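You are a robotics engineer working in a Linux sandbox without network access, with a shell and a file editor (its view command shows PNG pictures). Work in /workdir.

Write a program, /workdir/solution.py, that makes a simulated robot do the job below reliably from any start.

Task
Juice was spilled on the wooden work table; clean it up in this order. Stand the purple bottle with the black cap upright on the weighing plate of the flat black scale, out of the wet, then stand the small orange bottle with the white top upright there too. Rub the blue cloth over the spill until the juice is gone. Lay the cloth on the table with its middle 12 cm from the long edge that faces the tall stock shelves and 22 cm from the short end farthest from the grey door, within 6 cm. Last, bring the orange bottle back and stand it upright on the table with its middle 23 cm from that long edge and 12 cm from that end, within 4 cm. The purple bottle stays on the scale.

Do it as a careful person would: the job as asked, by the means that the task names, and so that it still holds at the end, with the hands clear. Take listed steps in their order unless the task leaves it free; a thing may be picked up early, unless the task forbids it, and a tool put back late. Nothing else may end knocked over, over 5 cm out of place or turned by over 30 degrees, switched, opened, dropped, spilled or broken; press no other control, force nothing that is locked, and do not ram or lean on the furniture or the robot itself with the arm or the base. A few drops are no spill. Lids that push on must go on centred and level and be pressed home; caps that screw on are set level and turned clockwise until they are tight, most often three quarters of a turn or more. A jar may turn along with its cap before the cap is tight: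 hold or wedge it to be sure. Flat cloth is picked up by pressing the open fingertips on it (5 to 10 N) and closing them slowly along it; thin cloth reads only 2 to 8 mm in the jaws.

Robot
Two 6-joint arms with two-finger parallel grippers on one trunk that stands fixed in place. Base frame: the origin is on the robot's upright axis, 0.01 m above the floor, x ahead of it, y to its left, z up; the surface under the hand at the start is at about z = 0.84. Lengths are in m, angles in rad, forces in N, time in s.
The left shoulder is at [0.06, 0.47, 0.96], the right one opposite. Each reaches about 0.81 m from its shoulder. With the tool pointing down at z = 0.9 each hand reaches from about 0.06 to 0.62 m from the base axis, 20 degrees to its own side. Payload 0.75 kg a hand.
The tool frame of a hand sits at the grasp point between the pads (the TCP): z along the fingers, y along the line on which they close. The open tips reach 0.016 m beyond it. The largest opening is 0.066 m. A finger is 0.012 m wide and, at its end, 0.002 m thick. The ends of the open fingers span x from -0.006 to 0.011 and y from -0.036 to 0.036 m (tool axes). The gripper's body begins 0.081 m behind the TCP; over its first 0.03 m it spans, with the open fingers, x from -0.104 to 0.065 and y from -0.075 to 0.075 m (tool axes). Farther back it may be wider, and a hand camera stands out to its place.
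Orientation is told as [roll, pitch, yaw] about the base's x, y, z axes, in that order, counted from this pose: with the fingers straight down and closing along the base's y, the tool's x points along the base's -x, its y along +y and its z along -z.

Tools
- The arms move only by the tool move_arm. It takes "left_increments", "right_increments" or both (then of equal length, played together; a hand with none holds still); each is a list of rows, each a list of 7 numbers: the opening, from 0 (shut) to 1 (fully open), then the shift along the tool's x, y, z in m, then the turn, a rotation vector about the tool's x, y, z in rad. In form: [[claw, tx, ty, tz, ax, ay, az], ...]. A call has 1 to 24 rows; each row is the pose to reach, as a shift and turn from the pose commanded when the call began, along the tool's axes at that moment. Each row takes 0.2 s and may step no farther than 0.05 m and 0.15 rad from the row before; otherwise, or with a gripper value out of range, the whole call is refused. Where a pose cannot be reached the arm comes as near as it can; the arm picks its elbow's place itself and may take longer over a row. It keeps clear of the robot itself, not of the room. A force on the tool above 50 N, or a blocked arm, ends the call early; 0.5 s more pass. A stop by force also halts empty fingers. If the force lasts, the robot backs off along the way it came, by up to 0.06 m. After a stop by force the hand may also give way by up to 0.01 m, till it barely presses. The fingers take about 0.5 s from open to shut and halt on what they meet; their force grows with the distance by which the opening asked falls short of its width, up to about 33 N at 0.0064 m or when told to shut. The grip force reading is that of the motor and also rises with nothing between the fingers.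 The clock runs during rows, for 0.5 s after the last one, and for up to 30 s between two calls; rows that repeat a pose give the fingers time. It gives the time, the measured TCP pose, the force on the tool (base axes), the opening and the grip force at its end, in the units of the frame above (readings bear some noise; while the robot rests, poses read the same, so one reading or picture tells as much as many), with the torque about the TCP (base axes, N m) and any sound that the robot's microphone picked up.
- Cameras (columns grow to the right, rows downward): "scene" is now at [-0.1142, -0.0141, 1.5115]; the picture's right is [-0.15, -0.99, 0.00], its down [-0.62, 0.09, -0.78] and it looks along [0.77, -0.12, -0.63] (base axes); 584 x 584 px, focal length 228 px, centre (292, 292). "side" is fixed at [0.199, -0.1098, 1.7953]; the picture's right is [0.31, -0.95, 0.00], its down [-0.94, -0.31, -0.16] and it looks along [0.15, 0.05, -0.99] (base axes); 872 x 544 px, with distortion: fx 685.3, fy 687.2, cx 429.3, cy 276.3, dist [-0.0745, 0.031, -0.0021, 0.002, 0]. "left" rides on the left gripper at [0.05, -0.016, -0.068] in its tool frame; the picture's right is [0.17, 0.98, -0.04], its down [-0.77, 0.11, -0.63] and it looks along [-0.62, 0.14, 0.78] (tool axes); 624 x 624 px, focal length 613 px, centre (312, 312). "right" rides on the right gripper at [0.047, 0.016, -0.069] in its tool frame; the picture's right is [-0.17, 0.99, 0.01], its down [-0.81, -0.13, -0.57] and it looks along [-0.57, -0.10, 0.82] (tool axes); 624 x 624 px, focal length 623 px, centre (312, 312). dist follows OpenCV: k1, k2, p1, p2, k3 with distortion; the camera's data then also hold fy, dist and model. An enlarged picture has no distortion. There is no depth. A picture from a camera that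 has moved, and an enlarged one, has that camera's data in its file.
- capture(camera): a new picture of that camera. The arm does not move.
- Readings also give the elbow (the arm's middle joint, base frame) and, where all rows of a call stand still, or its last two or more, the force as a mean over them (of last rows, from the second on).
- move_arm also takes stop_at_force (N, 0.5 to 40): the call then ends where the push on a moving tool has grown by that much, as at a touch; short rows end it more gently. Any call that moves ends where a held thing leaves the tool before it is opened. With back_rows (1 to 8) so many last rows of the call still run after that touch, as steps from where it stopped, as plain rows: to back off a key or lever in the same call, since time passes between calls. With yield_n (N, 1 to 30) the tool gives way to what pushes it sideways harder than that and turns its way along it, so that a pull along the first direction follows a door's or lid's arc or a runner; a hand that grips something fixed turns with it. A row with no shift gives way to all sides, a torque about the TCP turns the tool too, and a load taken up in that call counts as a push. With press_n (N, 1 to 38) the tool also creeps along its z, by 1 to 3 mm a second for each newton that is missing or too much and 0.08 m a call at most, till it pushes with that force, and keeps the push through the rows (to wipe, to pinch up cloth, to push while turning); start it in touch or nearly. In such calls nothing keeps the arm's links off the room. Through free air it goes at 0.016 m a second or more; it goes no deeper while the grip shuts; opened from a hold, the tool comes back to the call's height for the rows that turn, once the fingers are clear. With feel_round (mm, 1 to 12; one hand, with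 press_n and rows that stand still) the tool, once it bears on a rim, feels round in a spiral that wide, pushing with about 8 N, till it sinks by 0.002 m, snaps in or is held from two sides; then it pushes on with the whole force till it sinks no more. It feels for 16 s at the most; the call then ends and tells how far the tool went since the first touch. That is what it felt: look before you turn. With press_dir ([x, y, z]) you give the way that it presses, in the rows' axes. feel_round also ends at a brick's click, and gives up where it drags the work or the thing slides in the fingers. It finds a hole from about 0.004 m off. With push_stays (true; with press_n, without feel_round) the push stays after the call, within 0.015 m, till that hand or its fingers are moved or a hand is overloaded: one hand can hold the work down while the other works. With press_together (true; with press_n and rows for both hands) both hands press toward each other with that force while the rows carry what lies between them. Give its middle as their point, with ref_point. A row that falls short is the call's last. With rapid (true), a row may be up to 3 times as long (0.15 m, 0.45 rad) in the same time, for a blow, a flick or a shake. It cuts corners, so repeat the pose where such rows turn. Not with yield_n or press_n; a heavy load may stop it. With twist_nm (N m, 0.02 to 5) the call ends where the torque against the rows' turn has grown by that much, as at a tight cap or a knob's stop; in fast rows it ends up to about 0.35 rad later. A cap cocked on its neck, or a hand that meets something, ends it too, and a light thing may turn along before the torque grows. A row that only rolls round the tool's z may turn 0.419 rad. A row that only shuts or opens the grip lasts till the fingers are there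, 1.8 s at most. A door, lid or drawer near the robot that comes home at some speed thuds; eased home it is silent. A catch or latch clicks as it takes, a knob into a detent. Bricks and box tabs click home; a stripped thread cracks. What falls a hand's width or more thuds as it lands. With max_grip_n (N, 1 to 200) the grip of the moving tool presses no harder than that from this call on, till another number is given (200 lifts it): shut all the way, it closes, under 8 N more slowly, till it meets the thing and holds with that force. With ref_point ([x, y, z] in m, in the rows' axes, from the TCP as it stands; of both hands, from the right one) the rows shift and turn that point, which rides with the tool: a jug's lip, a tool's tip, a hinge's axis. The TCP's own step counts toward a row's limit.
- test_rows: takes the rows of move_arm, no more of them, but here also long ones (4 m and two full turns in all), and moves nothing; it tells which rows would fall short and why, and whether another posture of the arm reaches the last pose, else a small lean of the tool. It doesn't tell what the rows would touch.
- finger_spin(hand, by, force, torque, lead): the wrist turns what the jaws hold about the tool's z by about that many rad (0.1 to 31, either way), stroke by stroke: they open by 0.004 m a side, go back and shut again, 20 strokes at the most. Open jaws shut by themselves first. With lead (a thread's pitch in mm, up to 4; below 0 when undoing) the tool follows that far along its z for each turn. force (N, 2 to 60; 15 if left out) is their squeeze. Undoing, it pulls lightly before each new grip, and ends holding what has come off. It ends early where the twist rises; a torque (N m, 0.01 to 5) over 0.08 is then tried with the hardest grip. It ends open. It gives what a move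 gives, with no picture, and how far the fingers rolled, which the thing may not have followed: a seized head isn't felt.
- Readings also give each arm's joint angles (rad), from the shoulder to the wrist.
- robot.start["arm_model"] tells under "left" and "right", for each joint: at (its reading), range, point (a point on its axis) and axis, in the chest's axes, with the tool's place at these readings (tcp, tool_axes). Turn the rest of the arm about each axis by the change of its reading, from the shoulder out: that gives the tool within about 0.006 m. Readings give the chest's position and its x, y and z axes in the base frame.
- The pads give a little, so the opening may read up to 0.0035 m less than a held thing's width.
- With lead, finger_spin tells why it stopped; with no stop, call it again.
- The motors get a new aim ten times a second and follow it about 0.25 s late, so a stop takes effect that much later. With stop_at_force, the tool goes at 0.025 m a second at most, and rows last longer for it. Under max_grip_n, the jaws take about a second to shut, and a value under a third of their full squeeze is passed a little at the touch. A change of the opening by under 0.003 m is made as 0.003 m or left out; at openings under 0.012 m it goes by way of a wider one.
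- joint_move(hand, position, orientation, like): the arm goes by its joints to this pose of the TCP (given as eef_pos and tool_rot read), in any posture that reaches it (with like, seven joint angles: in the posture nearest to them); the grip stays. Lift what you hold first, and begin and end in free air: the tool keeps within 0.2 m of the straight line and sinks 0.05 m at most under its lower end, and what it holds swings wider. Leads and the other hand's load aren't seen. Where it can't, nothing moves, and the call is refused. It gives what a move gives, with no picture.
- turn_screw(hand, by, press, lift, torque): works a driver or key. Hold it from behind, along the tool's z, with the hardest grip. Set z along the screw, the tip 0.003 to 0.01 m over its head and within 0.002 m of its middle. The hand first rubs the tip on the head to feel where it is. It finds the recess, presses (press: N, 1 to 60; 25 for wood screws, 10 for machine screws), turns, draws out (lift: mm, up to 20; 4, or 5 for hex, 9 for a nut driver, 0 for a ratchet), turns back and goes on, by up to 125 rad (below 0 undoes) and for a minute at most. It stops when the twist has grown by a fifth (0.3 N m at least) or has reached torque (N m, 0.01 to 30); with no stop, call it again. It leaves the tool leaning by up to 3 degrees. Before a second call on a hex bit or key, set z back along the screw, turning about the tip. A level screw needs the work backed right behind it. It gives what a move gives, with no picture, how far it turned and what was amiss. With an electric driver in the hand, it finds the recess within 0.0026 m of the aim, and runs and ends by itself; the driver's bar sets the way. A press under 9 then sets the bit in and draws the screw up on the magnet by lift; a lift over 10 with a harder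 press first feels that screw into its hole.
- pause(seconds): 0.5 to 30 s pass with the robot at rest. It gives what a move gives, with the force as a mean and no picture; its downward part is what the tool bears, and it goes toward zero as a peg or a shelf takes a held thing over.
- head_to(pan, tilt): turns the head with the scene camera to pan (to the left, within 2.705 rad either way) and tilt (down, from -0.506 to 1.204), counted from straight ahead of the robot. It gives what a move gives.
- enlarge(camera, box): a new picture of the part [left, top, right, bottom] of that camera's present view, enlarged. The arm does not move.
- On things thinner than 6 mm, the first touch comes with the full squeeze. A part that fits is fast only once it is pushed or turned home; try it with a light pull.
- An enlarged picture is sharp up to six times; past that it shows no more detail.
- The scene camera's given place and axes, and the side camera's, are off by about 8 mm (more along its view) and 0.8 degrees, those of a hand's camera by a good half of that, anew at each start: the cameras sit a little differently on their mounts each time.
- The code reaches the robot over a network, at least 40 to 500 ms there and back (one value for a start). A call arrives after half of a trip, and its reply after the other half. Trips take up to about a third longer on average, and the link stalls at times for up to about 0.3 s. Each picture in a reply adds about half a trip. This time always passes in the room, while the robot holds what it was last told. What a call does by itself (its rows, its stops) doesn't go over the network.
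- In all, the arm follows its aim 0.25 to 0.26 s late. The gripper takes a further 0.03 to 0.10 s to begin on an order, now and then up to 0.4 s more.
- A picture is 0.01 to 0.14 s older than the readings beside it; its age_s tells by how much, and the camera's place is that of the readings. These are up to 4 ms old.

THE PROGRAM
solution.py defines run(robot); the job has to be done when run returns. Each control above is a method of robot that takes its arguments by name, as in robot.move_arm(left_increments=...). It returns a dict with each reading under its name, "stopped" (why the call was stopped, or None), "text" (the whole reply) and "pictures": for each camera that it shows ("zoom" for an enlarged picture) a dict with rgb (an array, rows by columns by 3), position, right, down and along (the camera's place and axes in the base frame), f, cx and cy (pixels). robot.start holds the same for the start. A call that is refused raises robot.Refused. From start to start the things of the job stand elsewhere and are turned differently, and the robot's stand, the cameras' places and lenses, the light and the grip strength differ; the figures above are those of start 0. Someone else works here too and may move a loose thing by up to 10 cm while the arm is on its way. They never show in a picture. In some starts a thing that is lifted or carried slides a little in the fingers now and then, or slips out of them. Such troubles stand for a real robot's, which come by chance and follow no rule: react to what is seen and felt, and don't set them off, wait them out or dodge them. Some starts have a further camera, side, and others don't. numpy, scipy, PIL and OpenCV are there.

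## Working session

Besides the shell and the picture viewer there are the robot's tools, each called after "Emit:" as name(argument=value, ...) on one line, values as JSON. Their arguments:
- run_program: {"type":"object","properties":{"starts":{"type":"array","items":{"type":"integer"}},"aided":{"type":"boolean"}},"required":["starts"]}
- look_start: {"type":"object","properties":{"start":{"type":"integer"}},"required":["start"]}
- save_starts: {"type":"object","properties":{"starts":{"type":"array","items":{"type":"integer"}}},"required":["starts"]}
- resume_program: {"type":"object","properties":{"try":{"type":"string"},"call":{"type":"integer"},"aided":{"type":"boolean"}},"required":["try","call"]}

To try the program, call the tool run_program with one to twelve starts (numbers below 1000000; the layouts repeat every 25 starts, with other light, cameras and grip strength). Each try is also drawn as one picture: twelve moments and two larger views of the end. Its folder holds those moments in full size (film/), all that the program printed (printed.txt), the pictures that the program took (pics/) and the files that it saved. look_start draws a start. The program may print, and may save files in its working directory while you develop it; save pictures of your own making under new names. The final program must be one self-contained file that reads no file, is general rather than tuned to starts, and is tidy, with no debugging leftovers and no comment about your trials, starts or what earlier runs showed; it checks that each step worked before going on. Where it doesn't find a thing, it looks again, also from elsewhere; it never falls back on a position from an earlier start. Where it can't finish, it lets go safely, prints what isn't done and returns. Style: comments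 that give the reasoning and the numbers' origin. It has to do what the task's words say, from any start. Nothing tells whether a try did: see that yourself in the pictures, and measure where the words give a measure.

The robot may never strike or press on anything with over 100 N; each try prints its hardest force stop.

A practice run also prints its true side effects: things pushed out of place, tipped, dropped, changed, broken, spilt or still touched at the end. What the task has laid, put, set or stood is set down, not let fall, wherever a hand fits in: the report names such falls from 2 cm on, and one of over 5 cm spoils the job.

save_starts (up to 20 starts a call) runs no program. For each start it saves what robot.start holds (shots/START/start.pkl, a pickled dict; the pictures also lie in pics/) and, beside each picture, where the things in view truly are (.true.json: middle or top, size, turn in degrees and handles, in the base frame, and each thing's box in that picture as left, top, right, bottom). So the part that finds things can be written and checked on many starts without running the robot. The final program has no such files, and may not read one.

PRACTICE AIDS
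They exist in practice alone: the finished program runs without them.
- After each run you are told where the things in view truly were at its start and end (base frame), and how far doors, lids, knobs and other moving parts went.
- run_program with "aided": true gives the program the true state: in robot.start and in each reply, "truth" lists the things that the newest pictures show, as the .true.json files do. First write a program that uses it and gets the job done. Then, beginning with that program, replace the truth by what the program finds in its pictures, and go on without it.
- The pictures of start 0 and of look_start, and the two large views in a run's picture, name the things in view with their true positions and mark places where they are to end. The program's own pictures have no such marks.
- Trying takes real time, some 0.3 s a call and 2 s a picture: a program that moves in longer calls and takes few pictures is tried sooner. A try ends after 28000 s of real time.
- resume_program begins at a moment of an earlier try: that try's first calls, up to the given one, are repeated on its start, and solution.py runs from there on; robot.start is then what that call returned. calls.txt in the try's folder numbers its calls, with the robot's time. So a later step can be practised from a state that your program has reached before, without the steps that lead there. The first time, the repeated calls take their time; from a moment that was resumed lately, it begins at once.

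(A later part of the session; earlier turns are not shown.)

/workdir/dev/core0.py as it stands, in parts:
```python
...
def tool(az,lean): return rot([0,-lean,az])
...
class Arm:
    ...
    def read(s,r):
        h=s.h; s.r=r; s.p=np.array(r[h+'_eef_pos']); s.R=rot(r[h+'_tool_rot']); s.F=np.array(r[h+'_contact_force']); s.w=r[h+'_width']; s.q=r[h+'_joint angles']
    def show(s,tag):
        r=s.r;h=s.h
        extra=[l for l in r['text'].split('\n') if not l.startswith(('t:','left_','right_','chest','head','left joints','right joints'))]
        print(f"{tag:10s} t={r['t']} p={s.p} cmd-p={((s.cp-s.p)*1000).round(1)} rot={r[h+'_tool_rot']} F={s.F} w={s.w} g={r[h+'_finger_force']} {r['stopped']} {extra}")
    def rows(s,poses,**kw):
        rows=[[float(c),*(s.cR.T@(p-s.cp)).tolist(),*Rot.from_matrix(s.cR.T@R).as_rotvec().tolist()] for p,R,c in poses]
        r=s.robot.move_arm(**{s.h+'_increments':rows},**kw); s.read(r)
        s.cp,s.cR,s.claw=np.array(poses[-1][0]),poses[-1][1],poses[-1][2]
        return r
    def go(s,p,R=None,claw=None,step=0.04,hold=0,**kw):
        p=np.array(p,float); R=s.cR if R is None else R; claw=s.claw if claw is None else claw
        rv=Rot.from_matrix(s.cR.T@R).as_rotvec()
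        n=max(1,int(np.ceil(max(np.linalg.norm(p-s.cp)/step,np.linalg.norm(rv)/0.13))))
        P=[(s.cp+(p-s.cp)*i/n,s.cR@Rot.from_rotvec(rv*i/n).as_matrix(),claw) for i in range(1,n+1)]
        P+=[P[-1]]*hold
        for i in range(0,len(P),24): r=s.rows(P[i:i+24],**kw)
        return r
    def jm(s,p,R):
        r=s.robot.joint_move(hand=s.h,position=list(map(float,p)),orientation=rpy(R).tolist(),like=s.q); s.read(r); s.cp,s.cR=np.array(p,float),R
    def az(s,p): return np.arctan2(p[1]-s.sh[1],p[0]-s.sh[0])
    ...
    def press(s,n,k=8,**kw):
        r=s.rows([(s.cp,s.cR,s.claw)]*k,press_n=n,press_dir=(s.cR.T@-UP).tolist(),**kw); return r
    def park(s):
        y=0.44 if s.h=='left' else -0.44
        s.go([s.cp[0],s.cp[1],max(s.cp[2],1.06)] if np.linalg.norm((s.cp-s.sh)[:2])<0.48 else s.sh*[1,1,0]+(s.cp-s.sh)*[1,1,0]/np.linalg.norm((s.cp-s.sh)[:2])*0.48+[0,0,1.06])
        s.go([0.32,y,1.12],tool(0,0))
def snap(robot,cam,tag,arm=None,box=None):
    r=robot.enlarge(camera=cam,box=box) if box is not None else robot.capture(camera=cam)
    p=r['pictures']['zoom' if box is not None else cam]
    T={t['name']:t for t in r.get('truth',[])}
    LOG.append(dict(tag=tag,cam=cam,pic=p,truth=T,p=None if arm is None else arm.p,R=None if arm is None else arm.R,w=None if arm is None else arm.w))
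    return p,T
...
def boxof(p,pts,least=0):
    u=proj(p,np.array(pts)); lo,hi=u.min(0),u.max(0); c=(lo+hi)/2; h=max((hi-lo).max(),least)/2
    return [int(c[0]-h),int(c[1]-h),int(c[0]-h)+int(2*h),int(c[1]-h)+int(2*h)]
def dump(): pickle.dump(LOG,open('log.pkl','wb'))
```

Emit:
run_program(starts=[0], aided=true)

```text
start 0: the program crashed; ended at 87 s after 66 calls; force stops 0; side effects: none; picture: runs/003_start0/film.png
truly, at the start (base frame, m): talc bottle middle [0.333, -0.033, 0.898], turned 146.0 degrees; table scale pan top [0.441, -0.231, 0.858], turned -176.0 degrees; guest shampoo bottle middle [0.49, 0.207, 0.877], turned -144.0 degrees; blue cleaning cloth middle [0.574, 0.022, 0.841], its own corners [[0.646, 0.103, 0.841], [0.499, 0.093, 0.841], [0.505, -0.054, 0.841], [0.652, -0.044, 0.841]], 100% lying open; work table top [1.224, 0.285, 0.84], turned -174.0 degrees; talc cap middle [0.333, -0.033, 0.95], turned 146.0 degrees; table scale tare button middle [0.379, -0.131, 0.859], slid to -0.0 (shut 0.0, open 0.002); guest shampoo flip top middle [0.489, 0.208, 0.919], turned to -0.0 degrees (shut 0.0, open 150.0); table scale middle [0.44, -0.213, 0.849], turned -176.0 degrees
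truly, at the end (base frame, m): talc bottle middle [0.333, -0.033, 0.898], turned 146.0 degrees; table scale pan top [0.441, -0.231, 0.858], turned -176.0 degrees; guest shampoo bottle middle [0.49, 0.207, 0.877], turned -144.0 degrees; blue cleaning cloth middle [0.574, 0.022, 0.841], its own corners [[0.646, 0.103, 0.841], [0.499, 0.093, 0.841], [0.505, -0.054, 0.841], [0.652, -0.044, 0.841]], 100% lying open; work table top [1.224, 0.285, 0.84], turned -174.0 degrees; guest shampoo flip top middle [0.489, 0.208, 0.919], turned to -0.0 degrees (shut 0.0, open 150.0); table scale middle [0.44, -0.213, 0.849], turned -176.0 degrees; face cream lid middle [0.794, 0.067, 0.883], turned -174.0 degrees; face cream jar middle [0.794, 0.067, 0.863], turned -174.0 degrees; water softener tap middle [0.811, -0.189, 1.075], turned to 0.0 degrees (shut 0.0, open 90.0); water softener middle [0.826, -0.228, 1.008], turned -158.0 degrees; talc cap middle [0.333, -0.033, 0.95], turned 146.0 degrees; tooth mug middle [0.924, 0.001, 0.889], turned 144.0 degrees; laundry token middle [0.989, 0.09, 0.841], turned -173.0 degrees
truly, parts that move: table scale tare button slides from 0 (shut) to 2 (open) mm: -0 at the start, -0 to -0 on the way, -0 at the end; guest shampoo flip top turns from 0 (shut) to 150 (open) degrees: -0 at the start, -0 to -0 on the way, -0 at the end; water softener tap turns from 0 (shut) to 90 (open) degrees: 0 at the start, 0 to 0 on the way, 0 at the end
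  6.3 -25.2] rot=[0.002, 0.031, 0.387] F=[-3.9 -0.9 -0.3] w=0.0331 g=0.0 stopped in row 2 (right hand): the force on the tool changed by as much as was asked; the commanded pose now lies on the row's line, as far along as the tool got ["stopped in row 2 (right hand): the force on the tool changed by as much as was asked; the commanded pose now lies on the row's line, as far along as the tool got"]
hold       t=73.9 p=[ 0.5682 -0.2563  0.8652] cmd-p=[11.8  6.3  0. ] rot=[0.003, 0.031, 0.387] F=[-9.  -3.8 -1.8] w=0.0331 g=0.0 None []
up         t=74.9 p=[ 0.5675 -0.2566  0.8934] cmd-p=[12.5  6.6 16.6] rot=[0.002, 0.056, 0.387] F=[-4.9 -2.1 -7.5] w=0.0331 g=0.1 None []
sync       t=75.8 p=[ 0.5773 -0.2523  0.9022] cmd-p=[2.7 2.3 7.8] rot=[0.0, 0.017, 0.391] F=[-28.7 -12.5  -3.6] w=0.0331 g=0.0 None []
low        t=76.6 p=[ 0.5789 -0.2513  0.8773] cmd-p=[1.1 1.3 2.7] rot=[0.0, 0.007, 0.393] F=[6.  1.4 5.2] w=0.0331 g=0.0 None []
press3     t=79.7 p=[ 0.5793 -0.2512  0.8564] cmd-p=[ 0.7  1.2 23.6] rot=[0.0, 0.004, 0.395] F=[-1.5 -1.8  6.4] w=0.0329 g=0.2 None []
press3     t=81.3 p=[ 0.5793 -0.2512  0.8564] cmd-p=[ 0.7  1.2 23.6] rot=[0.0, 0.004, 0.395] F=[6.2 1.9 9.7] w=0.0329 g=0.0 None []
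press8     t=83.5 p=[ 0.5794 -0.2511  0.8563] cmd-p=[ 0.6  1.1 23.7] rot=[0.0, 0.004, 0.395] F=[ 7.9  3.2 11.7] w=0.0329 g=0.0 None []
hold       t=84.9 p=[ 0.5794 -0.2511  0.8563] cmd-p=[0.6 1.1 0. ] rot=[0.0, 0.004, 0.395] F=[ 7.8  1.7 12.3] w=0.0329 g=0.0 None []
up         t=86.4 p=[ 0.5804 -0.2508  0.9765] cmd-p=[-0.4  0.8 23.5] rot=[0.0, 0.005, 0.395] F=[-12.8  -5.   -1.3] w=0.0331 g=0.0 None ['right hand out of reach, approached as far as the arm can: row 4 (row 4: the arm is stretched; short by 0.02 m and 0.0 rad)']
Traceback (most recent call last):
  File "solution.py", line 78, in run
    a.jm(a.cp,a.cR); a.show('sync')
    ~~~~^^^^^^^^^^^
  File "solution.py", line 32, in jm
    r=s.robot.joint_move(hand=s.h,position=list(map(float,p)),orientation=rpy(R).tolist(),like=s.q); s.read(r); s.cp,s.cR=np.array(p,float),R
Refused: it found no way there; nothing moved
```

```bash
cd /workdir; cut -c1-150 runs/003_start0/printed.txt | head -50
```

```text
table 0.84
park       t=3.1 p=[0.3213 0.4411 1.1146] cmd-p=[-1.3 -1.1  5.4] rot=[-0.011, 0.016, 0.002] F=[ 3.1 -1.2 -5. ] w=0.066 g=0.1 None []
sync       t=7.0 p=[0.321  0.441  1.1147] cmd-p=[-1.  -1.   5.3] rot=[0.002, 0.017, 0.003] F=[1.9 1.4 0.2] w=0.066 g=0.1 None []
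above      t=9.7 p=[0.3571 0.2452 0.9951] cmd-p=[ 2.9 -5.2  4.9] rot=[0.002, 0.021, -0.642] F=[-10.5   9.2  -4.2] w=0.0331 g=0.1 None []
low        t=11.1 p=[0.3604 0.2413 0.882 ] cmd-p=[-0.4 -1.3 -2. ] rot=[0.004, 0.005, -0.647] F=[ 3.7 -1.1  5.9] w=0.0331 g=0.1 None []
stop5      t=13.5 p=[0.3609 0.241  0.8557] cmd-p=[ -0.9  -1.  -15.7] rot=[0.005, 0.002, -0.648] F=[-1.   1.3  2.2] w=0.0329 g=0.1 stopped in row 9 (le
hold       t=14.8 p=[0.3609 0.241  0.8557] cmd-p=[-0.9 -1.   0. ] rot=[0.005, 0.002, -0.648] F=[-2.8  2.1  2.2] w=0.0329 g=0.0 None []
up         t=15.8 p=[0.358  0.2425 0.899 ] cmd-p=[ 2.  -2.5 11. ] rot=[0.003, 0.028, -0.648] F=[-1.2  2.4 -9.8] w=0.0331 g=0.0 None []
sync       t=16.6 p=[0.3575 0.2429 0.8994] cmd-p=[ 2.5 -2.9 10.6] rot=[0.003, 0.032, -0.653] F=[ 3.1 -1.4 -3.2] w=0.0331 g=0.1 None []
low        t=17.4 p=[0.3607 0.241  0.8807] cmd-p=[-0.7 -1.  -0.7] rot=[0.003, 0.003, -0.653] F=[ 2.3 -1.6  4.6] w=0.0331 g=0.0 None []
press3     t=20.5 p=[0.3605 0.2411 0.8627] cmd-p=[-0.5 -1.1 17.3] rot=[0.004, 0.002, -0.654] F=[ 3.8 -1.4  5.5] w=0.0331 g=0.1 None []
press3     t=22.1 p=[0.3607 0.241  0.8561] cmd-p=[-0.7 -1.  23.9] rot=[0.004, 0.004, -0.654] F=[ 2.7 -1.9  7. ] w=0.0331 g=0.1 None []
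press8     t=24.3 p=[0.3607 0.2411 0.8556] cmd-p=[-0.7 -1.1 24.4] rot=[0.006, 0.0, -0.654] F=[ 2.3 -0.8 12.9] w=0.0331 g=0.1 None []
hold       t=25.8 p=[0.3607 0.2411 0.8556] cmd-p=[-0.7 -1.1  0. ] rot=[0.006, 0.0, -0.654] F=[ 2.5 -1.4 12.4] w=0.0331 g=0.0 None []
up         t=27.2 p=[0.3577 0.2417 0.9811] cmd-p=[ 2.3 -1.7 18.9] rot=[0.004, 0.044, -0.658] F=[-1.   0.1 -9. ] w=0.0331 g=0.1 None []
sync       t=28.0 p=[0.3586 0.2411 0.9839] cmd-p=[ 1.4 -1.1 16.1] rot=[0.004, 0.044, -0.658] F=[-1.   1.  -8.3] w=0.0331 g=0.1 None []

above      t=29.5 p=[0.3602 0.2395 0.9904] cmd-p=[-0.2  0.5  9.6] rot=[-0.002, -0.463, -0.658] F=[10.5 -9.4  2.6] w=0.0331 g=0.0 None []
low        t=31.0 p=[0.3608 0.2409 0.8803] cmd-p=[-0.8 -0.9 -0.3] rot=[0.0, -0.497, -0.653] F=[ 2.6 -0.5  7.3] w=0.0331 g=0.0 None []
stop5      t=33.1 p=[0.3609 0.2406 0.8615] cmd-p=[ -0.9  -0.6 -21.5] rot=[0.002, -0.504, -0.651] F=[-1.8  2.5  2.3] w=0.0329 g=0.1 stopped in row 7 (l
hold       t=34.3 p=[0.3609 0.2406 0.8615] cmd-p=[-0.9 -0.6  0. ] rot=[0.004, -0.504, -0.651] F=[-2.3  3.3  2.4] w=0.0329 g=0.0 None []
up         t=35.3 p=[0.3579 0.2421 0.8995] cmd-p=[ 2.1 -2.1 10.5] rot=[0.004, -0.48, -0.656] F=[ -0.3   1.7 -10.1] w=0.0331 g=0.0 None []
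sync       t=36.1 p=[0.3565 0.242  0.8996] cmd-p=[ 3.5 -2.  10.4] rot=[-0.003, -0.471, -0.654] F=[-0.6 -1.6 -6.2] w=0.0331 g=0.1 None []
low        t=37.0 p=[0.3598 0.2398 0.8804] cmd-p=[ 0.2  0.2 -0.4] rot=[-0.003, -0.496, -0.653] F=[ 2.1 -3.   6.8] w=0.0331 g=0.0 None []
press3     t=40.0 p=[0.3599 0.2398 0.8616] cmd-p=[ 0.1  0.2 18.4] rot=[-0.004, -0.499, -0.651] F=[-1.5 -0.5 13.6] w=0.0331 g=0.7 None []
press3     t=41.6 p=[0.3599 0.2399 0.8616] cmd-p=[ 0.1  0.1 18.4] rot=[-0.004, -0.499, -0.653] F=[-1.4 -0.5 11.2] w=0.0331 g=0.2 None []
press8     t=43.9 p=[0.36   0.2398 0.8615] cmd-p=[ 0.   0.2 18.5] rot=[-0.003, -0.501, -0.651] F=[-2.2  2.2 12. ] w=0.0331 g=0.2 None []
hold       t=45.3 p=[0.36   0.2398 0.8615] cmd-p=[0.  0.2 0. ] rot=[-0.003, -0.501, -0.651] F=[-2.3  1.5 12.5] w=0.0331 g=0.0 None []
up         t=46.7 p=[0.3564 0.2409 0.9825] cmd-p=[ 3.6 -0.9 17.5] rot=[-0.003, -0.461, -0.658] F=[-0.1  0.2 -9.2] w=0.0331 g=0.1 None []
sync       t=47.5 p=[0.3567 0.2408 0.9841] cmd-p=[ 3.3 -0.8 15.9] rot=[-0.003, -0.459, -0.658] F=[-1.3 -0.8 -9.3] w=0.0331 g=0.0 None []

above      t=49.5 p=[0.6149 0.2002 0.9897] cmd-p=[ 5.1 -0.2 10.3] rot=[-0.002, -0.48, -0.456] F=[-24.3  10.6  -6.1] w=0.0331 g=0.1 None []
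low        t=50.9 p=[0.6185 0.2004 0.8772] cmd-p=[ 1.5 -0.4  2.8] rot=[-0.002, -0.491, -0.45] F=[ 4.1 -3.1  5.7] w=0.0331 g=0.2 None []
stop5      t=52.8 p=[0.6183 0.2008 0.8618] cmd-p=[  1.7  -0.8 -21.8] rot=[0.001, -0.485, -0.456] F=[-7.4  3.4 -3.1] w=0.0331 g=0.1 stopped in row 6 (l
hold       t=54.0 p=[0.6176 0.2011 0.8617] cmd-p=[ 2.4 -1.1  0.1] rot=[0.002, -0.478, -0.456] F=[-7.   3.4 -2. ] w=0.0331 g=0.1 None []
up         t=55.1 p=[0.615  0.2017 0.8899] cmd-p=[ 5.  -1.7 20.1] rot=[0.0, -0.44, -0.455] F=[-2.2  1.  -7.6] w=0.0331 g=0.0 None []
sync       t=55.9 p=[0.6171 0.2008 0.8866] cmd-p=[ 2.9 -0.8 23.4] rot=[0.0, -0.461, -0.454] F=[18.8 -9.8  0.3] w=0.0331 g=0.1 None []
low        t=56.8 p=[0.6186 0.2001 0.8761] cmd-p=[ 1.4 -0.1  3.9] rot=[0.0, -0.49, -0.452] F=[ 4.5 -2.6  5.5] w=0.0331 g=0.1 None []
press3     t=59.8 p=[0.6187 0.2005 0.8615] cmd-p=[ 1.3 -0.5 18.5] rot=[-0.002, -0.494, -0.452] F=[-0.1  0.1  7.1] w=0.0331 g=0.0 None []
press3     t=61.4 p=[0.6187 0.2006 0.8615] cmd-p=[ 1.3 -0.6 18.5] rot=[-0.002, -0.494, -0.452] F=[ 1.5 -1.4  8.3] w=0.0331 g=0.1 None []
press8     t=63.6 p=[0.6188 0.2006 0.8614] cmd-p=[ 1.2 -0.6 18.6] rot=[-0.002, -0.496, -0.45] F=[ 0.6 -0.7 13.7] w=0.0329 g=0.0 None []
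hold       t=65.0 p=[0.6188 0.2006 0.8614] cmd-p=[ 1.2 -0.6  0. ] rot=[-0.002, -0.496, -0.45] F=[ 0.8 -0.4 13.1] w=0.0329 g=0.0 None []
up         t=66.5 p=[0.6182 0.1992 0.9645] cmd-p=[ 1.8  0.8 35.5] rot=[-0.003, -0.442, -0.454] F=[-2.1  1.5 -7.7] w=0.0331 g=0.1 None []
sync       t=67.3 p=[0.6183 0.1992 0.9652] cmd-p=[ 1.7  0.8 34.8] rot=[-0.003, -0.442, -0.454] F=[-4.1  1.1 -9.2] w=0.0331 g=0.1 None []

above      t=69.9 p=[ 0.5735 -0.2563  0.9984] cmd-p=[6.5 6.3 1.6] rot=[0.003, 0.003, 0.386] F=[-13.1  -5.5  -2. ] w=0.0331 g=0.0 None ['right hand out
low        t=71.5 p=[ 0.5674 -0.2567  0.8667] cmd-p=[12.6  6.7 13.3] rot=[0.002, 0.039, 0.387] F=[14.6  5.6  2.3] w=0.0331 g=0.1 None []
stop5      t=72.7 p=[ 0.5682 -0.2563  0.8652] cmd-p=[ 11.8   6.3 -25.2] rot=[0.002, 0.031, 0.387] F=[-3.9 -0.9 -0.3] w=0.0331 g=0.0 stopped in row 2 (
hold       t=73.9 p=[ 0.5682 -0.2563  0.8652] cmd-p=[11.8  6.3  0. ] rot=[0.003, 0.031, 0.387] F=[-9.  -3.8 -1.8] w=0.0331 g=0.0 None []
up         t=74.9 p=[ 0.5675 -0.2566  0.8934] cmd-p=[12.5  6.6 16.6] rot=[0.002, 0.056, 0.387] F=[-4.9 -2.1 -7.5] w=0.0331 g=0.1 None []
```

```bash
cd /workdir; python3 - <<'E'
s=open('dev/core0.py').read()
s=s.replace("LOG=[]","LOG=[]\nOUT=open('out.txt','w',buffering=1)\nimport builtins\ndef print(*a): builtins.print(*a,file=OUT)")
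s=s.replace("{r['stopped']} {extra}","{extra}")
open('dev/core0.py','w').write(s)
E
cat dev/core0.py - > solution.py <<'E'
def run(robot):
    T={t['name']:t for t in robot.start['truth']}
    zt=T['work table']['top'][2]; print('table',zt)
    L,Rr=Arm(robot,'left'),Arm(robot,'right')
    L.park();Rr.park()
    L.jm(L.cp,L.cR)
    robot.head_to(pan=0.,tilt=0.87)
    S,_=snap(robot,'scene','full')
    box=boxof(S,[[0.28,0.33,zt],[0.68,-0.08,zt],[0.28,-0.08,zt]])
    def look(tag):
        _,T=snap(robot,'scene',tag,box=box); print(tag,T.get('blue cleaning cloth'),[k for k in T if 'juice' in k or 'spill' in k])
    a=L
    c=np.array(T['blue cleaning cloth']['centre']); c[2]=zt
    lean=a.lean(c+[0,0,0.08]); print('lean',lean)
    R=tool(a.az(c),lean)
    a.go(c+[0,0,0.22]-0.05*np.array([np.cos(a.az(c)),np.sin(a.az(c)),0]),R,claw=0.7); a.show('above')
    a.go(c+[0,0,0.1],R); a.go(c+[0,0,0.04],R); a.show('low')
    a.press(6,12); a.show('press'); snap(robot,a.h,'touch',a)
    a.rows([(a.cp,a.cR,k) for k in np.linspace(0.7,0,12)]+[(a.cp,a.cR,0)]*2,press_n=6,press_dir=(a.cR.T@-UP).tolist()); a.show('pinch'); snap(robot,a.h,'pinch',a); look('pinch')
    a.cp[2]=a.p[2]-0.005
    a.go(a.cp+[0,0,0.04],step=0.015); a.show('lift'); snap(robot,a.h,'lift',a); look('lift')
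    s=np.array([0.395,0.062,zt]); R=tool(a.az(c),lean)
    a.go(s+[0.0,0.02,0.045],R,step=0.02); a.show('over'); look('over')
    a.press(5,10); a.show('press'); a.cp[2]=a.p[2]-0.005; look('pressed')
    p0=a.cp.copy()
    a.rows([(p0+[0.03*np.sin(t),0,0],a.cR,0) for t in np.linspace(0,4*np.pi,24)],press_n=5,press_dir=(a.cR.T@-UP).tolist()); a.show('rub'); look('rubbed')
    a.cp[2]=a.p[2]-0.005
    a.go(a.cp+[0,0,0.16],step=0.02); a.show('lift'); look('lifted')
    a.go([0.36,0.25,zt+0.18],step=0.03); look('aside'); snap(robot,a.h,'aside',a)
    a.go([0.36,0.25,zt+0.03],step=0.02); a.show('down'); look('down')
    a.go(a.cp,claw=0.8,hold=2); a.go(a.cp+[0,0,0.2]); a.park(); look('laid')
    dump()
E
cat > dev/mont.py <<'E'
import sys,pickle,cv2,numpy as np,re
run=sys.argv[1]; pat=sys.argv[2] if len(sys.argv)>2 else '.'; S=int(sys.argv[3]) if len(sys.argv)>3 else 390; n=int(sys.argv[4]) if len(sys.argv)>4 else 4
ims=[]
for r in run.split(','):
  import glob
  for d in sorted(glob.glob(f'runs/{r}_*')):
    for i,e in enumerate(pickle.load(open(d+'/log.pkl','rb'))):
        if not re.search(pat,e['cam']+':'+e['tag']): continue
        im=cv2.resize(e['pic']['rgb'][:,:,::-1],(S,S),interpolation=cv2.INTER_AREA); cv2.putText(im,f"{d[5:]} {i} {e['tag']}",(4,14),0,0.45,(0,255,255),1); ims.append(im)
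while len(ims)%n: ims.append(ims[0]*0)
cv2.imwrite('dev/o.png',np.vstack([np.hstack(ims[i:i+n]) for i in range(0,len(ims),n)]))
E
```

```text
(no output)
```

Emit:
run_program(starts=[0], aided=true)

```text
start 0: the program ran to its end; ended at 46 s after 36 calls; force stops 1, the hardest at 50 N; side effects: none; picture: runs/004_start0/film.png
truly, at the start (base frame, m): talc bottle middle [0.333, -0.033, 0.898], turned 146.0 degrees; table scale pan top [0.441, -0.231, 0.858], turned -176.0 degrees; guest shampoo bottle middle [0.49, 0.207, 0.877], turned -144.0 degrees; blue cleaning cloth middle [0.574, 0.022, 0.841], its own corners [[0.646, 0.103, 0.841], [0.499, 0.093, 0.841], [0.505, -0.054, 0.841], [0.652, -0.044, 0.841]], 100% lying open; work table top [1.224, 0.285, 0.84], turned -174.0 degrees; talc cap middle [0.333, -0.033, 0.95], turned 146.0 degrees; table scale tare button middle [0.379, -0.131, 0.859], slid to -0.0 (shut 0.0, open 0.002); guest shampoo flip top middle [0.489, 0.208, 0.919], turned to -0.0 degrees (shut 0.0, open 150.0); table scale middle [0.44, -0.213, 0.849], turned -176.0 degrees
truly, at the end (base frame, m): talc bottle middle [0.333, -0.033, 0.898], turned 146.0 degrees; table scale pan top [0.441, -0.231, 0.858], turned -176.0 degrees; guest shampoo bottle middle [0.49, 0.207, 0.877], turned -144.0 degrees; blue cleaning cloth middle [0.524, 0.029, 0.841], its own corners [[0.56, 0.128, 0.841], [0.431, 0.069, 0.841], [0.486, -0.067, 0.841], [0.619, -0.006, 0.841]], 100% lying open; work table top [1.224, 0.285, 0.84], turned -174.0 degrees; guest shampoo flip top middle [0.489, 0.208, 0.919], turned to -0.0 degrees (shut 0.0, open 150.0); table scale middle [0.44, -0.213, 0.849], turned -176.0 degrees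; talc cap middle [0.333, -0.033, 0.95], turned 146.0 degrees
truly, parts that move: table scale tare button slides from 0 (shut) to 2 (open) mm: -0 at the start, -0 to -0 on the way, -0 at the end; guest shampoo flip top turns from 0 (shut) to 150 (open) degrees: -0 at the start, -0 to -0 on the way, -0 at the end; water softener tap turns from 0 (shut) to 90 (open) degrees: 0 at the start, 0 to 0 on the way, 0 at the end
```

```bash
cd /workdir; cut -c1-330 runs/004_start0/out.txt | grep -v corners; python3 dev/mont.py 004
```

```text
table 0.84
lean 0.56
above      t=11.5 p=[0.5367 0.0575 1.0489] cmd-p=[-0.4 -2.6 11.1] rot=[-0.004, -0.538, -0.709] F=[-22.8  20.  -11.5] w=0.0461 g=0.1 []
low        t=14.2 p=[0.5733 0.0246 0.8734] cmd-p=[ 0.7 -2.6  6.6] rot=[-0.002, -0.546, -0.71] F=[-0.9  2.   4. ] w=0.0461 g=0.1 []
press      t=17.2 p=[0.5756 0.0225 0.8623] cmd-p=[-1.6 -0.5 17.7] rot=[0.001, -0.565, -0.717] F=[ 8.6 -6.  10.1] w=0.0461 g=0.0 []
pinch      t=21.0 p=[0.5783 0.0236 0.8614] cmd-p=[-4.3 -1.6 18.6] rot=[0.005, -0.576, -0.719] F=[-4.   4.6  8.2] w=0.0 g=25.8 []
lift       t=22.6 p=[0.5709 0.0269 0.8722] cmd-p=[ 3.1 -4.9 24.2] rot=[0.002, -0.517, -0.719] F=[-15.8  14.6  -4.2] w=0.0 g=26.1 []
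over       t=25.6 p=[0.3941 0.085  0.8645] cmd-p=[ 0.9 -3.  20.5] rot=[0.009, -0.513, -0.723] F=[ 11.7 -12.7  -3.4] w=0.0 g=26.3 []
press      t=28.4 p=[0.3954 0.0826 0.86  ] cmd-p=[-0.4 -0.6 25. ] rot=[0.002, -0.559, -0.716] F=[-1.5  0.8 18. ] w=0.0 g=25.4 []
rub        t=32.2 p=[0.3939 0.079  0.8602] cmd-p=[ 1.1  3.  -5.2] rot=[-0.004, -0.542, -0.728] F=[ 5.7 -6.8  3.5] w=0.0 g=26.1 ['stops so far: 1, the hardest at 50 N', 'stopped in row 16 (left hand): the force on the tool passed its limit at 50 N (the readings are from after the stop); the commanded pose is now the measured one'
lift       t=34.7 p=[0.3938 0.0793 1.0034] cmd-p=[ 1.2  2.7 11.8] rot=[0.003, -0.517, -0.733] F=[-1.8  0.5 -9. ] w=0.0 g=25.7 ['stops so far: 1, the hardest at 50 N']
down       t=39.2 p=[0.3638 0.2468 0.885 ] cmd-p=[ -3.8   3.2 -15. ] rot=[-0.007, -0.565, -0.726] F=[ 1.8 -0.2  6.9] w=0.0 g=26.1 ['stops so far: 1, the hardest at 50 N']
```

View /workdir/dev/o.png

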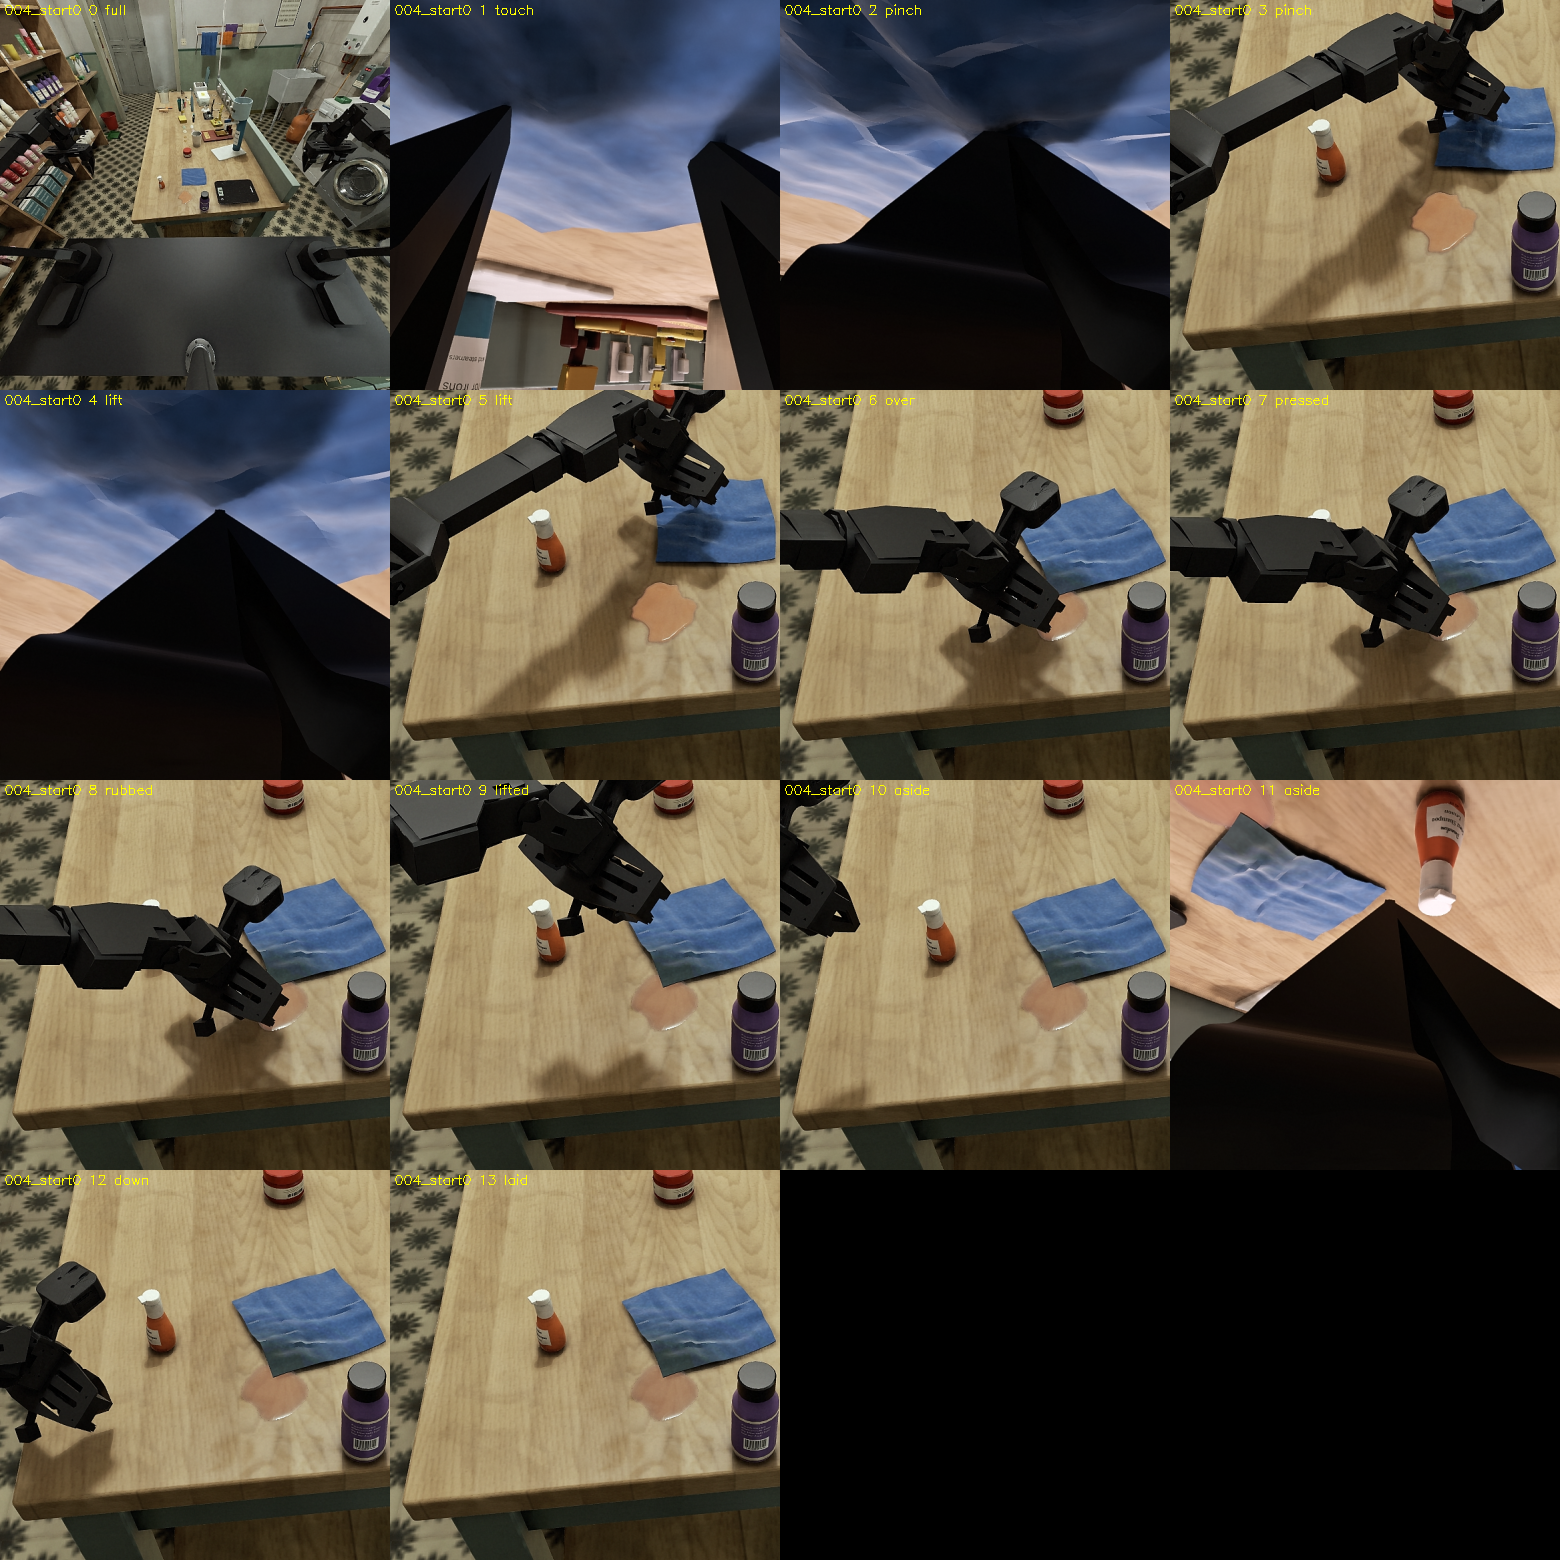

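```bash
cd /workdir; cat dev/core0.py - > solution.py <<'E'
def run(robot):
    T={t['name']:t for t in robot.start['truth']}
    zt=T['work table']['top'][2]; print('table',zt)
    L,Rr=Arm(robot,'left'),Arm(robot,'right')
    L.park();Rr.park()
    L.jm(L.cp,L.cR)
    robot.head_to(pan=0.,tilt=0.87)
    S,_=snap(robot,'scene','full')
    box=boxof(S,[[0.28,0.33,zt],[0.68,-0.08,zt],[0.28,-0.08,zt]])
    a=L
    def cloth():
        t=[t for t in a.r['truth'] if 'cloth' in t['name']][0]; print('   cloth',t['centre'],t['top_z'],t['lies_open']); c=np.array(t['centre']); c[2]=zt; return c
    dn=lambda:(a.cR.T@-UP).tolist()
    c=cloth(); g=c+[-0.03,0.03,0]
    lean=a.lean(g+[0,0,0.06]); print('lean',lean)
    R=tool(a.az(g),lean)
    a.go(g+[-0.04,0.04,0.2],R,claw=0.7); a.go(g+[0,0,0.08]); a.go(g+[0,0,0.04]); a.press(3,12); a.show('press')
    a.cp[2]=a.p[2]
    a.go(a.cp+[-0.06,0.17,0],step=0.01,press_n=3,press_dir=dn()); a.show('drag'); cloth(); snap(robot,'scene','drag',box=box)
    a.go(a.cp+[0,0,0.08]); a.jm(a.cp,a.cR)
    for lean,claw,n in [(0,0.7,6),(0.2,0.7,6),(0.35,0.7,6),(0.5,1,9),(-0.25,0.7,6)]:
        print('=====',lean,claw,n)
        c=cloth(); R=tool(a.az(c),lean)
        a.go(c+[0,0,0.08],R,claw=claw); a.go(c+[0,0,0.035],R); a.press(n,12); a.show('press')
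        a.rows([(a.cp,a.cR,k) for k in np.linspace(claw,0,14)]+[(a.cp,a.cR,0)]*2,press_n=n,press_dir=dn()); a.show('pinch'); cloth()
        a.cp[2]=a.p[2]-0.005
        a.go(a.cp+[-0.02,0,0.1],step=0.015); a.show('lift'); cloth(); snap(robot,a.h,'lift%.2f'%lean,a); snap(robot,'scene','lift',box=box)
        a.go(a.cp+[0.02,0,-0.08],step=0.015); a.go(a.cp,claw=0.8,hold=2); a.show('down');a.go(a.cp+[-0.02,0,0.07]); a.jm(a.cp,a.cR); cloth(); snap(robot,a.h,'laid',a)
    dump()
E
```

```text
(no output)
```

Emit:
run_program(starts=[3], aided=true)

```text
start 3: the program ran to its end; ended at 111 s after 75 calls; force stops 0; side effects: none; picture: runs/005_start3/film.png
truly, at the start (base frame, m): talc bottle middle [0.306, 0.005, 0.914], turned -107.0 degrees; table scale pan top [0.404, -0.22, 0.874], turned 178.0 degrees; guest shampoo bottle middle [0.36, 0.28, 0.893], turned 155.0 degrees; blue cleaning cloth middle [0.546, 0.03, 0.857], its own corners [[0.623, 0.105, 0.857], [0.476, 0.106, 0.857], [0.471, -0.041, 0.857], [0.619, -0.042, 0.857]], 100% lying open; work table top [1.214, 0.244, 0.856], turned -179.0 degrees; talc cap middle [0.306, 0.005, 0.966], turned -107.0 degrees; table scale tare button middle [0.353, -0.114, 0.875], slid to -0.0 (shut 0.0, open 0.002); guest shampoo flip top middle [0.36, 0.282, 0.935], turned to -0.0 degrees (shut 0.0, open 150.0); table scale middle [0.404, -0.202, 0.865], turned 178.0 degrees
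truly, at the end (base frame, m): talc bottle middle [0.306, 0.005, 0.914], turned -107.0 degrees; table scale pan top [0.404, -0.22, 0.874], turned 178.0 degrees; guest shampoo bottle middle [0.36, 0.28, 0.893], turned 155.0 degrees; blue cleaning cloth middle [0.432, 0.131, 0.858], its own corners [[0.448, 0.215, 0.857], [0.338, 0.165, 0.857], [0.409, 0.051, 0.857], [0.529, 0.11, 0.857]], 88% lying open; work table top [1.214, 0.244, 0.856], turned -179.0 degrees; guest shampoo flip top middle [0.36, 0.282, 0.935], turned to -0.0 degrees (shut 0.0, open 150.0); talc cap middle [0.306, 0.005, 0.966], turned -107.0 degrees; table scale tare button middle [0.353, -0.114, 0.875], slid to -0.0 (shut 0.0, open 0.002); table scale middle [0.404, -0.202, 0.865], turned 178.0 degrees; face cream lid middle [0.768, 0.058, 0.899], turned -179.0 degrees; face cream jar middle [0.768, 0.058, 0.879], turned -179.0 degrees
truly, parts that move: table scale tare button slides from 0 (shut) to 2 (open) mm: -0 at the start, -0 to -0 on the way, -0 at the end; guest shampoo flip top turns from 0 (shut) to 150 (open) degrees: -0 at the start, -0 to -0 on the way, -0 at the end; water softener tap turns from 0 (shut) to 90 (open) degrees: 0 at the start, 0 to 0 on the way, 0 at the end
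```

```bash
cd /workdir; cut -c1-200 runs/005_start3/out.txt | sed 's/cmd-p=[^]]*]//' ; python3 dev/mont.py 005 'scene:(drag|lift)|left:lift' 330 4
```

```text
table 0.856
   cloth [0.546, 0.03, 0.857] 0.859 1.0
lean 0.22
press      t=16.6 p=[0.5174 0.0614 0.8742]  rot=[0.0, -0.218, -0.726] F=[-6.8  7.5  6.7] w=0.0457 g=0.0 []
drag       t=21.0 p=[0.4569 0.2257 0.8745]  rot=[0.002, -0.22, -0.742] F=[12.3 -9.8  8.7] w=0.0455 g=0.1 []
   cloth [0.495, 0.195, 0.857] 0.86 1.0
===== 0 0.7 6
   cloth [0.492, 0.2, 0.857] 0.86 1.0
press      t=28.4 p=[0.4932 0.2009 0.8728]  rot=[-0.002, 0.002, -0.555] F=[0.  0.6 9.8] w=0.0457 g=0.0 []
pinch      t=32.3 p=[0.4946 0.2016 0.8701]  rot=[0.002, -0.005, -0.553] F=[ 9.9 -3.7 11.4] w=0.0 g=25.5 []
   cloth [0.483, 0.181, 0.857] 0.86 1.0
lift       t=34.3 p=[0.4702 0.2026 0.9453]  rot=[0.002, 0.049, -0.56] F=[-2.2  2.6 -9.1] w=0.0 g=25.9 []
   cloth [0.478, 0.182, 0.857] 0.86 1.0
down       t=38.2 p=[0.4912 0.1996 0.8869]  rot=[0.004, 0.009, -0.564] F=[-2.   1.3  2.1] w=0.0529 g=0.0 []
   cloth [0.478, 0.182, 0.857] 0.86 1.0
===== 0.2 0.7 6
   cloth [0.478, 0.182, 0.857] 0.86 1.0
press      t=45.5 p=[0.4794 0.1832 0.8745]  rot=[0.002, -0.204, -0.599] F=[ 4.4 -2.8 10.6] w=0.0457 g=0.1 []
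pinch      t=49.3 p=[0.4797 0.1839 0.8721]  rot=[0.003, -0.203, -0.602] F=[ 4.  -1.8 10.3] w=0.0 g=25.8 []
   cloth [0.472, 0.17, 0.858] 0.873 1.0
lift       t=51.4 p=[0.4548 0.1862 0.9438]  rot=[0.0, -0.144, -0.6] F=[-2.5  2.5 -9. ] w=0.0 g=26.0 []
   cloth [0.467, 0.171, 0.857] 0.861 1.0
down       t=55.3 p=[0.4753 0.1835 0.8846]  rot=[0.0, -0.19, -0.602] F=[-1.   0.7  3.9] w=0.0529 g=0.0 []
   cloth [0.467, 0.171, 0.857] 0.861 1.0
===== 0.35 0.7 6
   cloth [0.467, 0.171, 0.857] 0.861 1.0
press      t=62.6 p=[0.4685 0.1704 0.8759]  rot=[0.002, -0.357, -0.633] F=[0.4 0.4 9.8] w=0.0457 g=0.0 []
pinch      t=66.4 p=[0.4694 0.172  0.8736]  rot=[0.002, -0.356, -0.635] F=[ 3.5 -1.7 10.4] w=0.0 g=25.5 []
   cloth [0.462, 0.163, 0.858] 0.878 0.92
lift       t=68.5 p=[0.4449 0.1738 0.9458]  rot=[-0.002, -0.298, -0.633] F=[-1.1  1.6 -9.1] w=0.0 g=25.5 []
   cloth [0.457, 0.164, 0.858] 0.875 0.92
down       t=72.2 p=[0.4654 0.1706 0.8863]  rot=[0.0, -0.344, -0.637] F=[ 3.  -3.6  6.4] w=0.0527 g=0.1 []
   cloth [0.457, 0.164, 0.858] 0.875 0.92
===== 0.5 1 9
   cloth [0.457, 0.164, 0.858] 0.875 0.92
press      t=79.4 p=[0.459  0.1622 0.8777]  rot=[0.0, -0.513, -0.66] F=[ 1.4 -2.1 13.2] w=0.0655 g=0.1 []
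pinch      t=83.4 p=[0.4626 0.1639 0.8744]  rot=[0.002, -0.525, -0.658] F=[ 7.8 -4.8 13.3] w=0.0 g=25.2 []
   cloth [0.449, 0.148, 0.858] 0.877 0.85
lift       t=85.5 p=[0.4348 0.1672 0.9437]  rot=[-0.003, -0.45, -0.653] F=[-1.8  1.8 -9.3] w=0.0 g=25.7 []
   cloth [0.442, 0.147, 0.858] 0.873 0.9
down       t=89.4 p=[0.4559 0.1642 0.885 ]  rot=[0.004, -0.491, -0.665] F=[0.6 0.  4. ] w=0.0531 g=0.0 []
   cloth [0.442, 0.147, 0.858] 0.873 0.9
===== -0.25 0.7 6
   cloth [0.442, 0.147, 0.858] 0.873 0.9
press      t=97.4 p=[0.4421 0.1487 0.8721]  rot=[0.002, 0.256, -0.691] F=[-0.4  1.6  8.5] w=0.0461 g=0.0 []
pinch      t=102.7 p=[0.4437 0.1495 0.8697]  rot=[0.007, 0.248, -0.697] F=[-0.6  1.9  9.3] w=0.0 g=26.1 []
   cloth [0.432, 0.131, 0.858] 0.875 0.88
lift       t=104.7 p=[0.4209 0.1497 0.9408]  rot=[0.006, 0.309, -0.704] F=[-3.3  3.2 -8.8] w=0.0 g=25.5 []
   cloth [0.432, 0.131, 0.858] 0.873 0.88
down       t=108.4 p=[0.44   0.1471 0.8821]  rot=[0.0, 0.262, -0.705] F=[ 8.2 -6.5  5.3] w=0.0527 g=0.1 []
   cloth [0.432, 0.131, 0.858] 0.873 0.88
```

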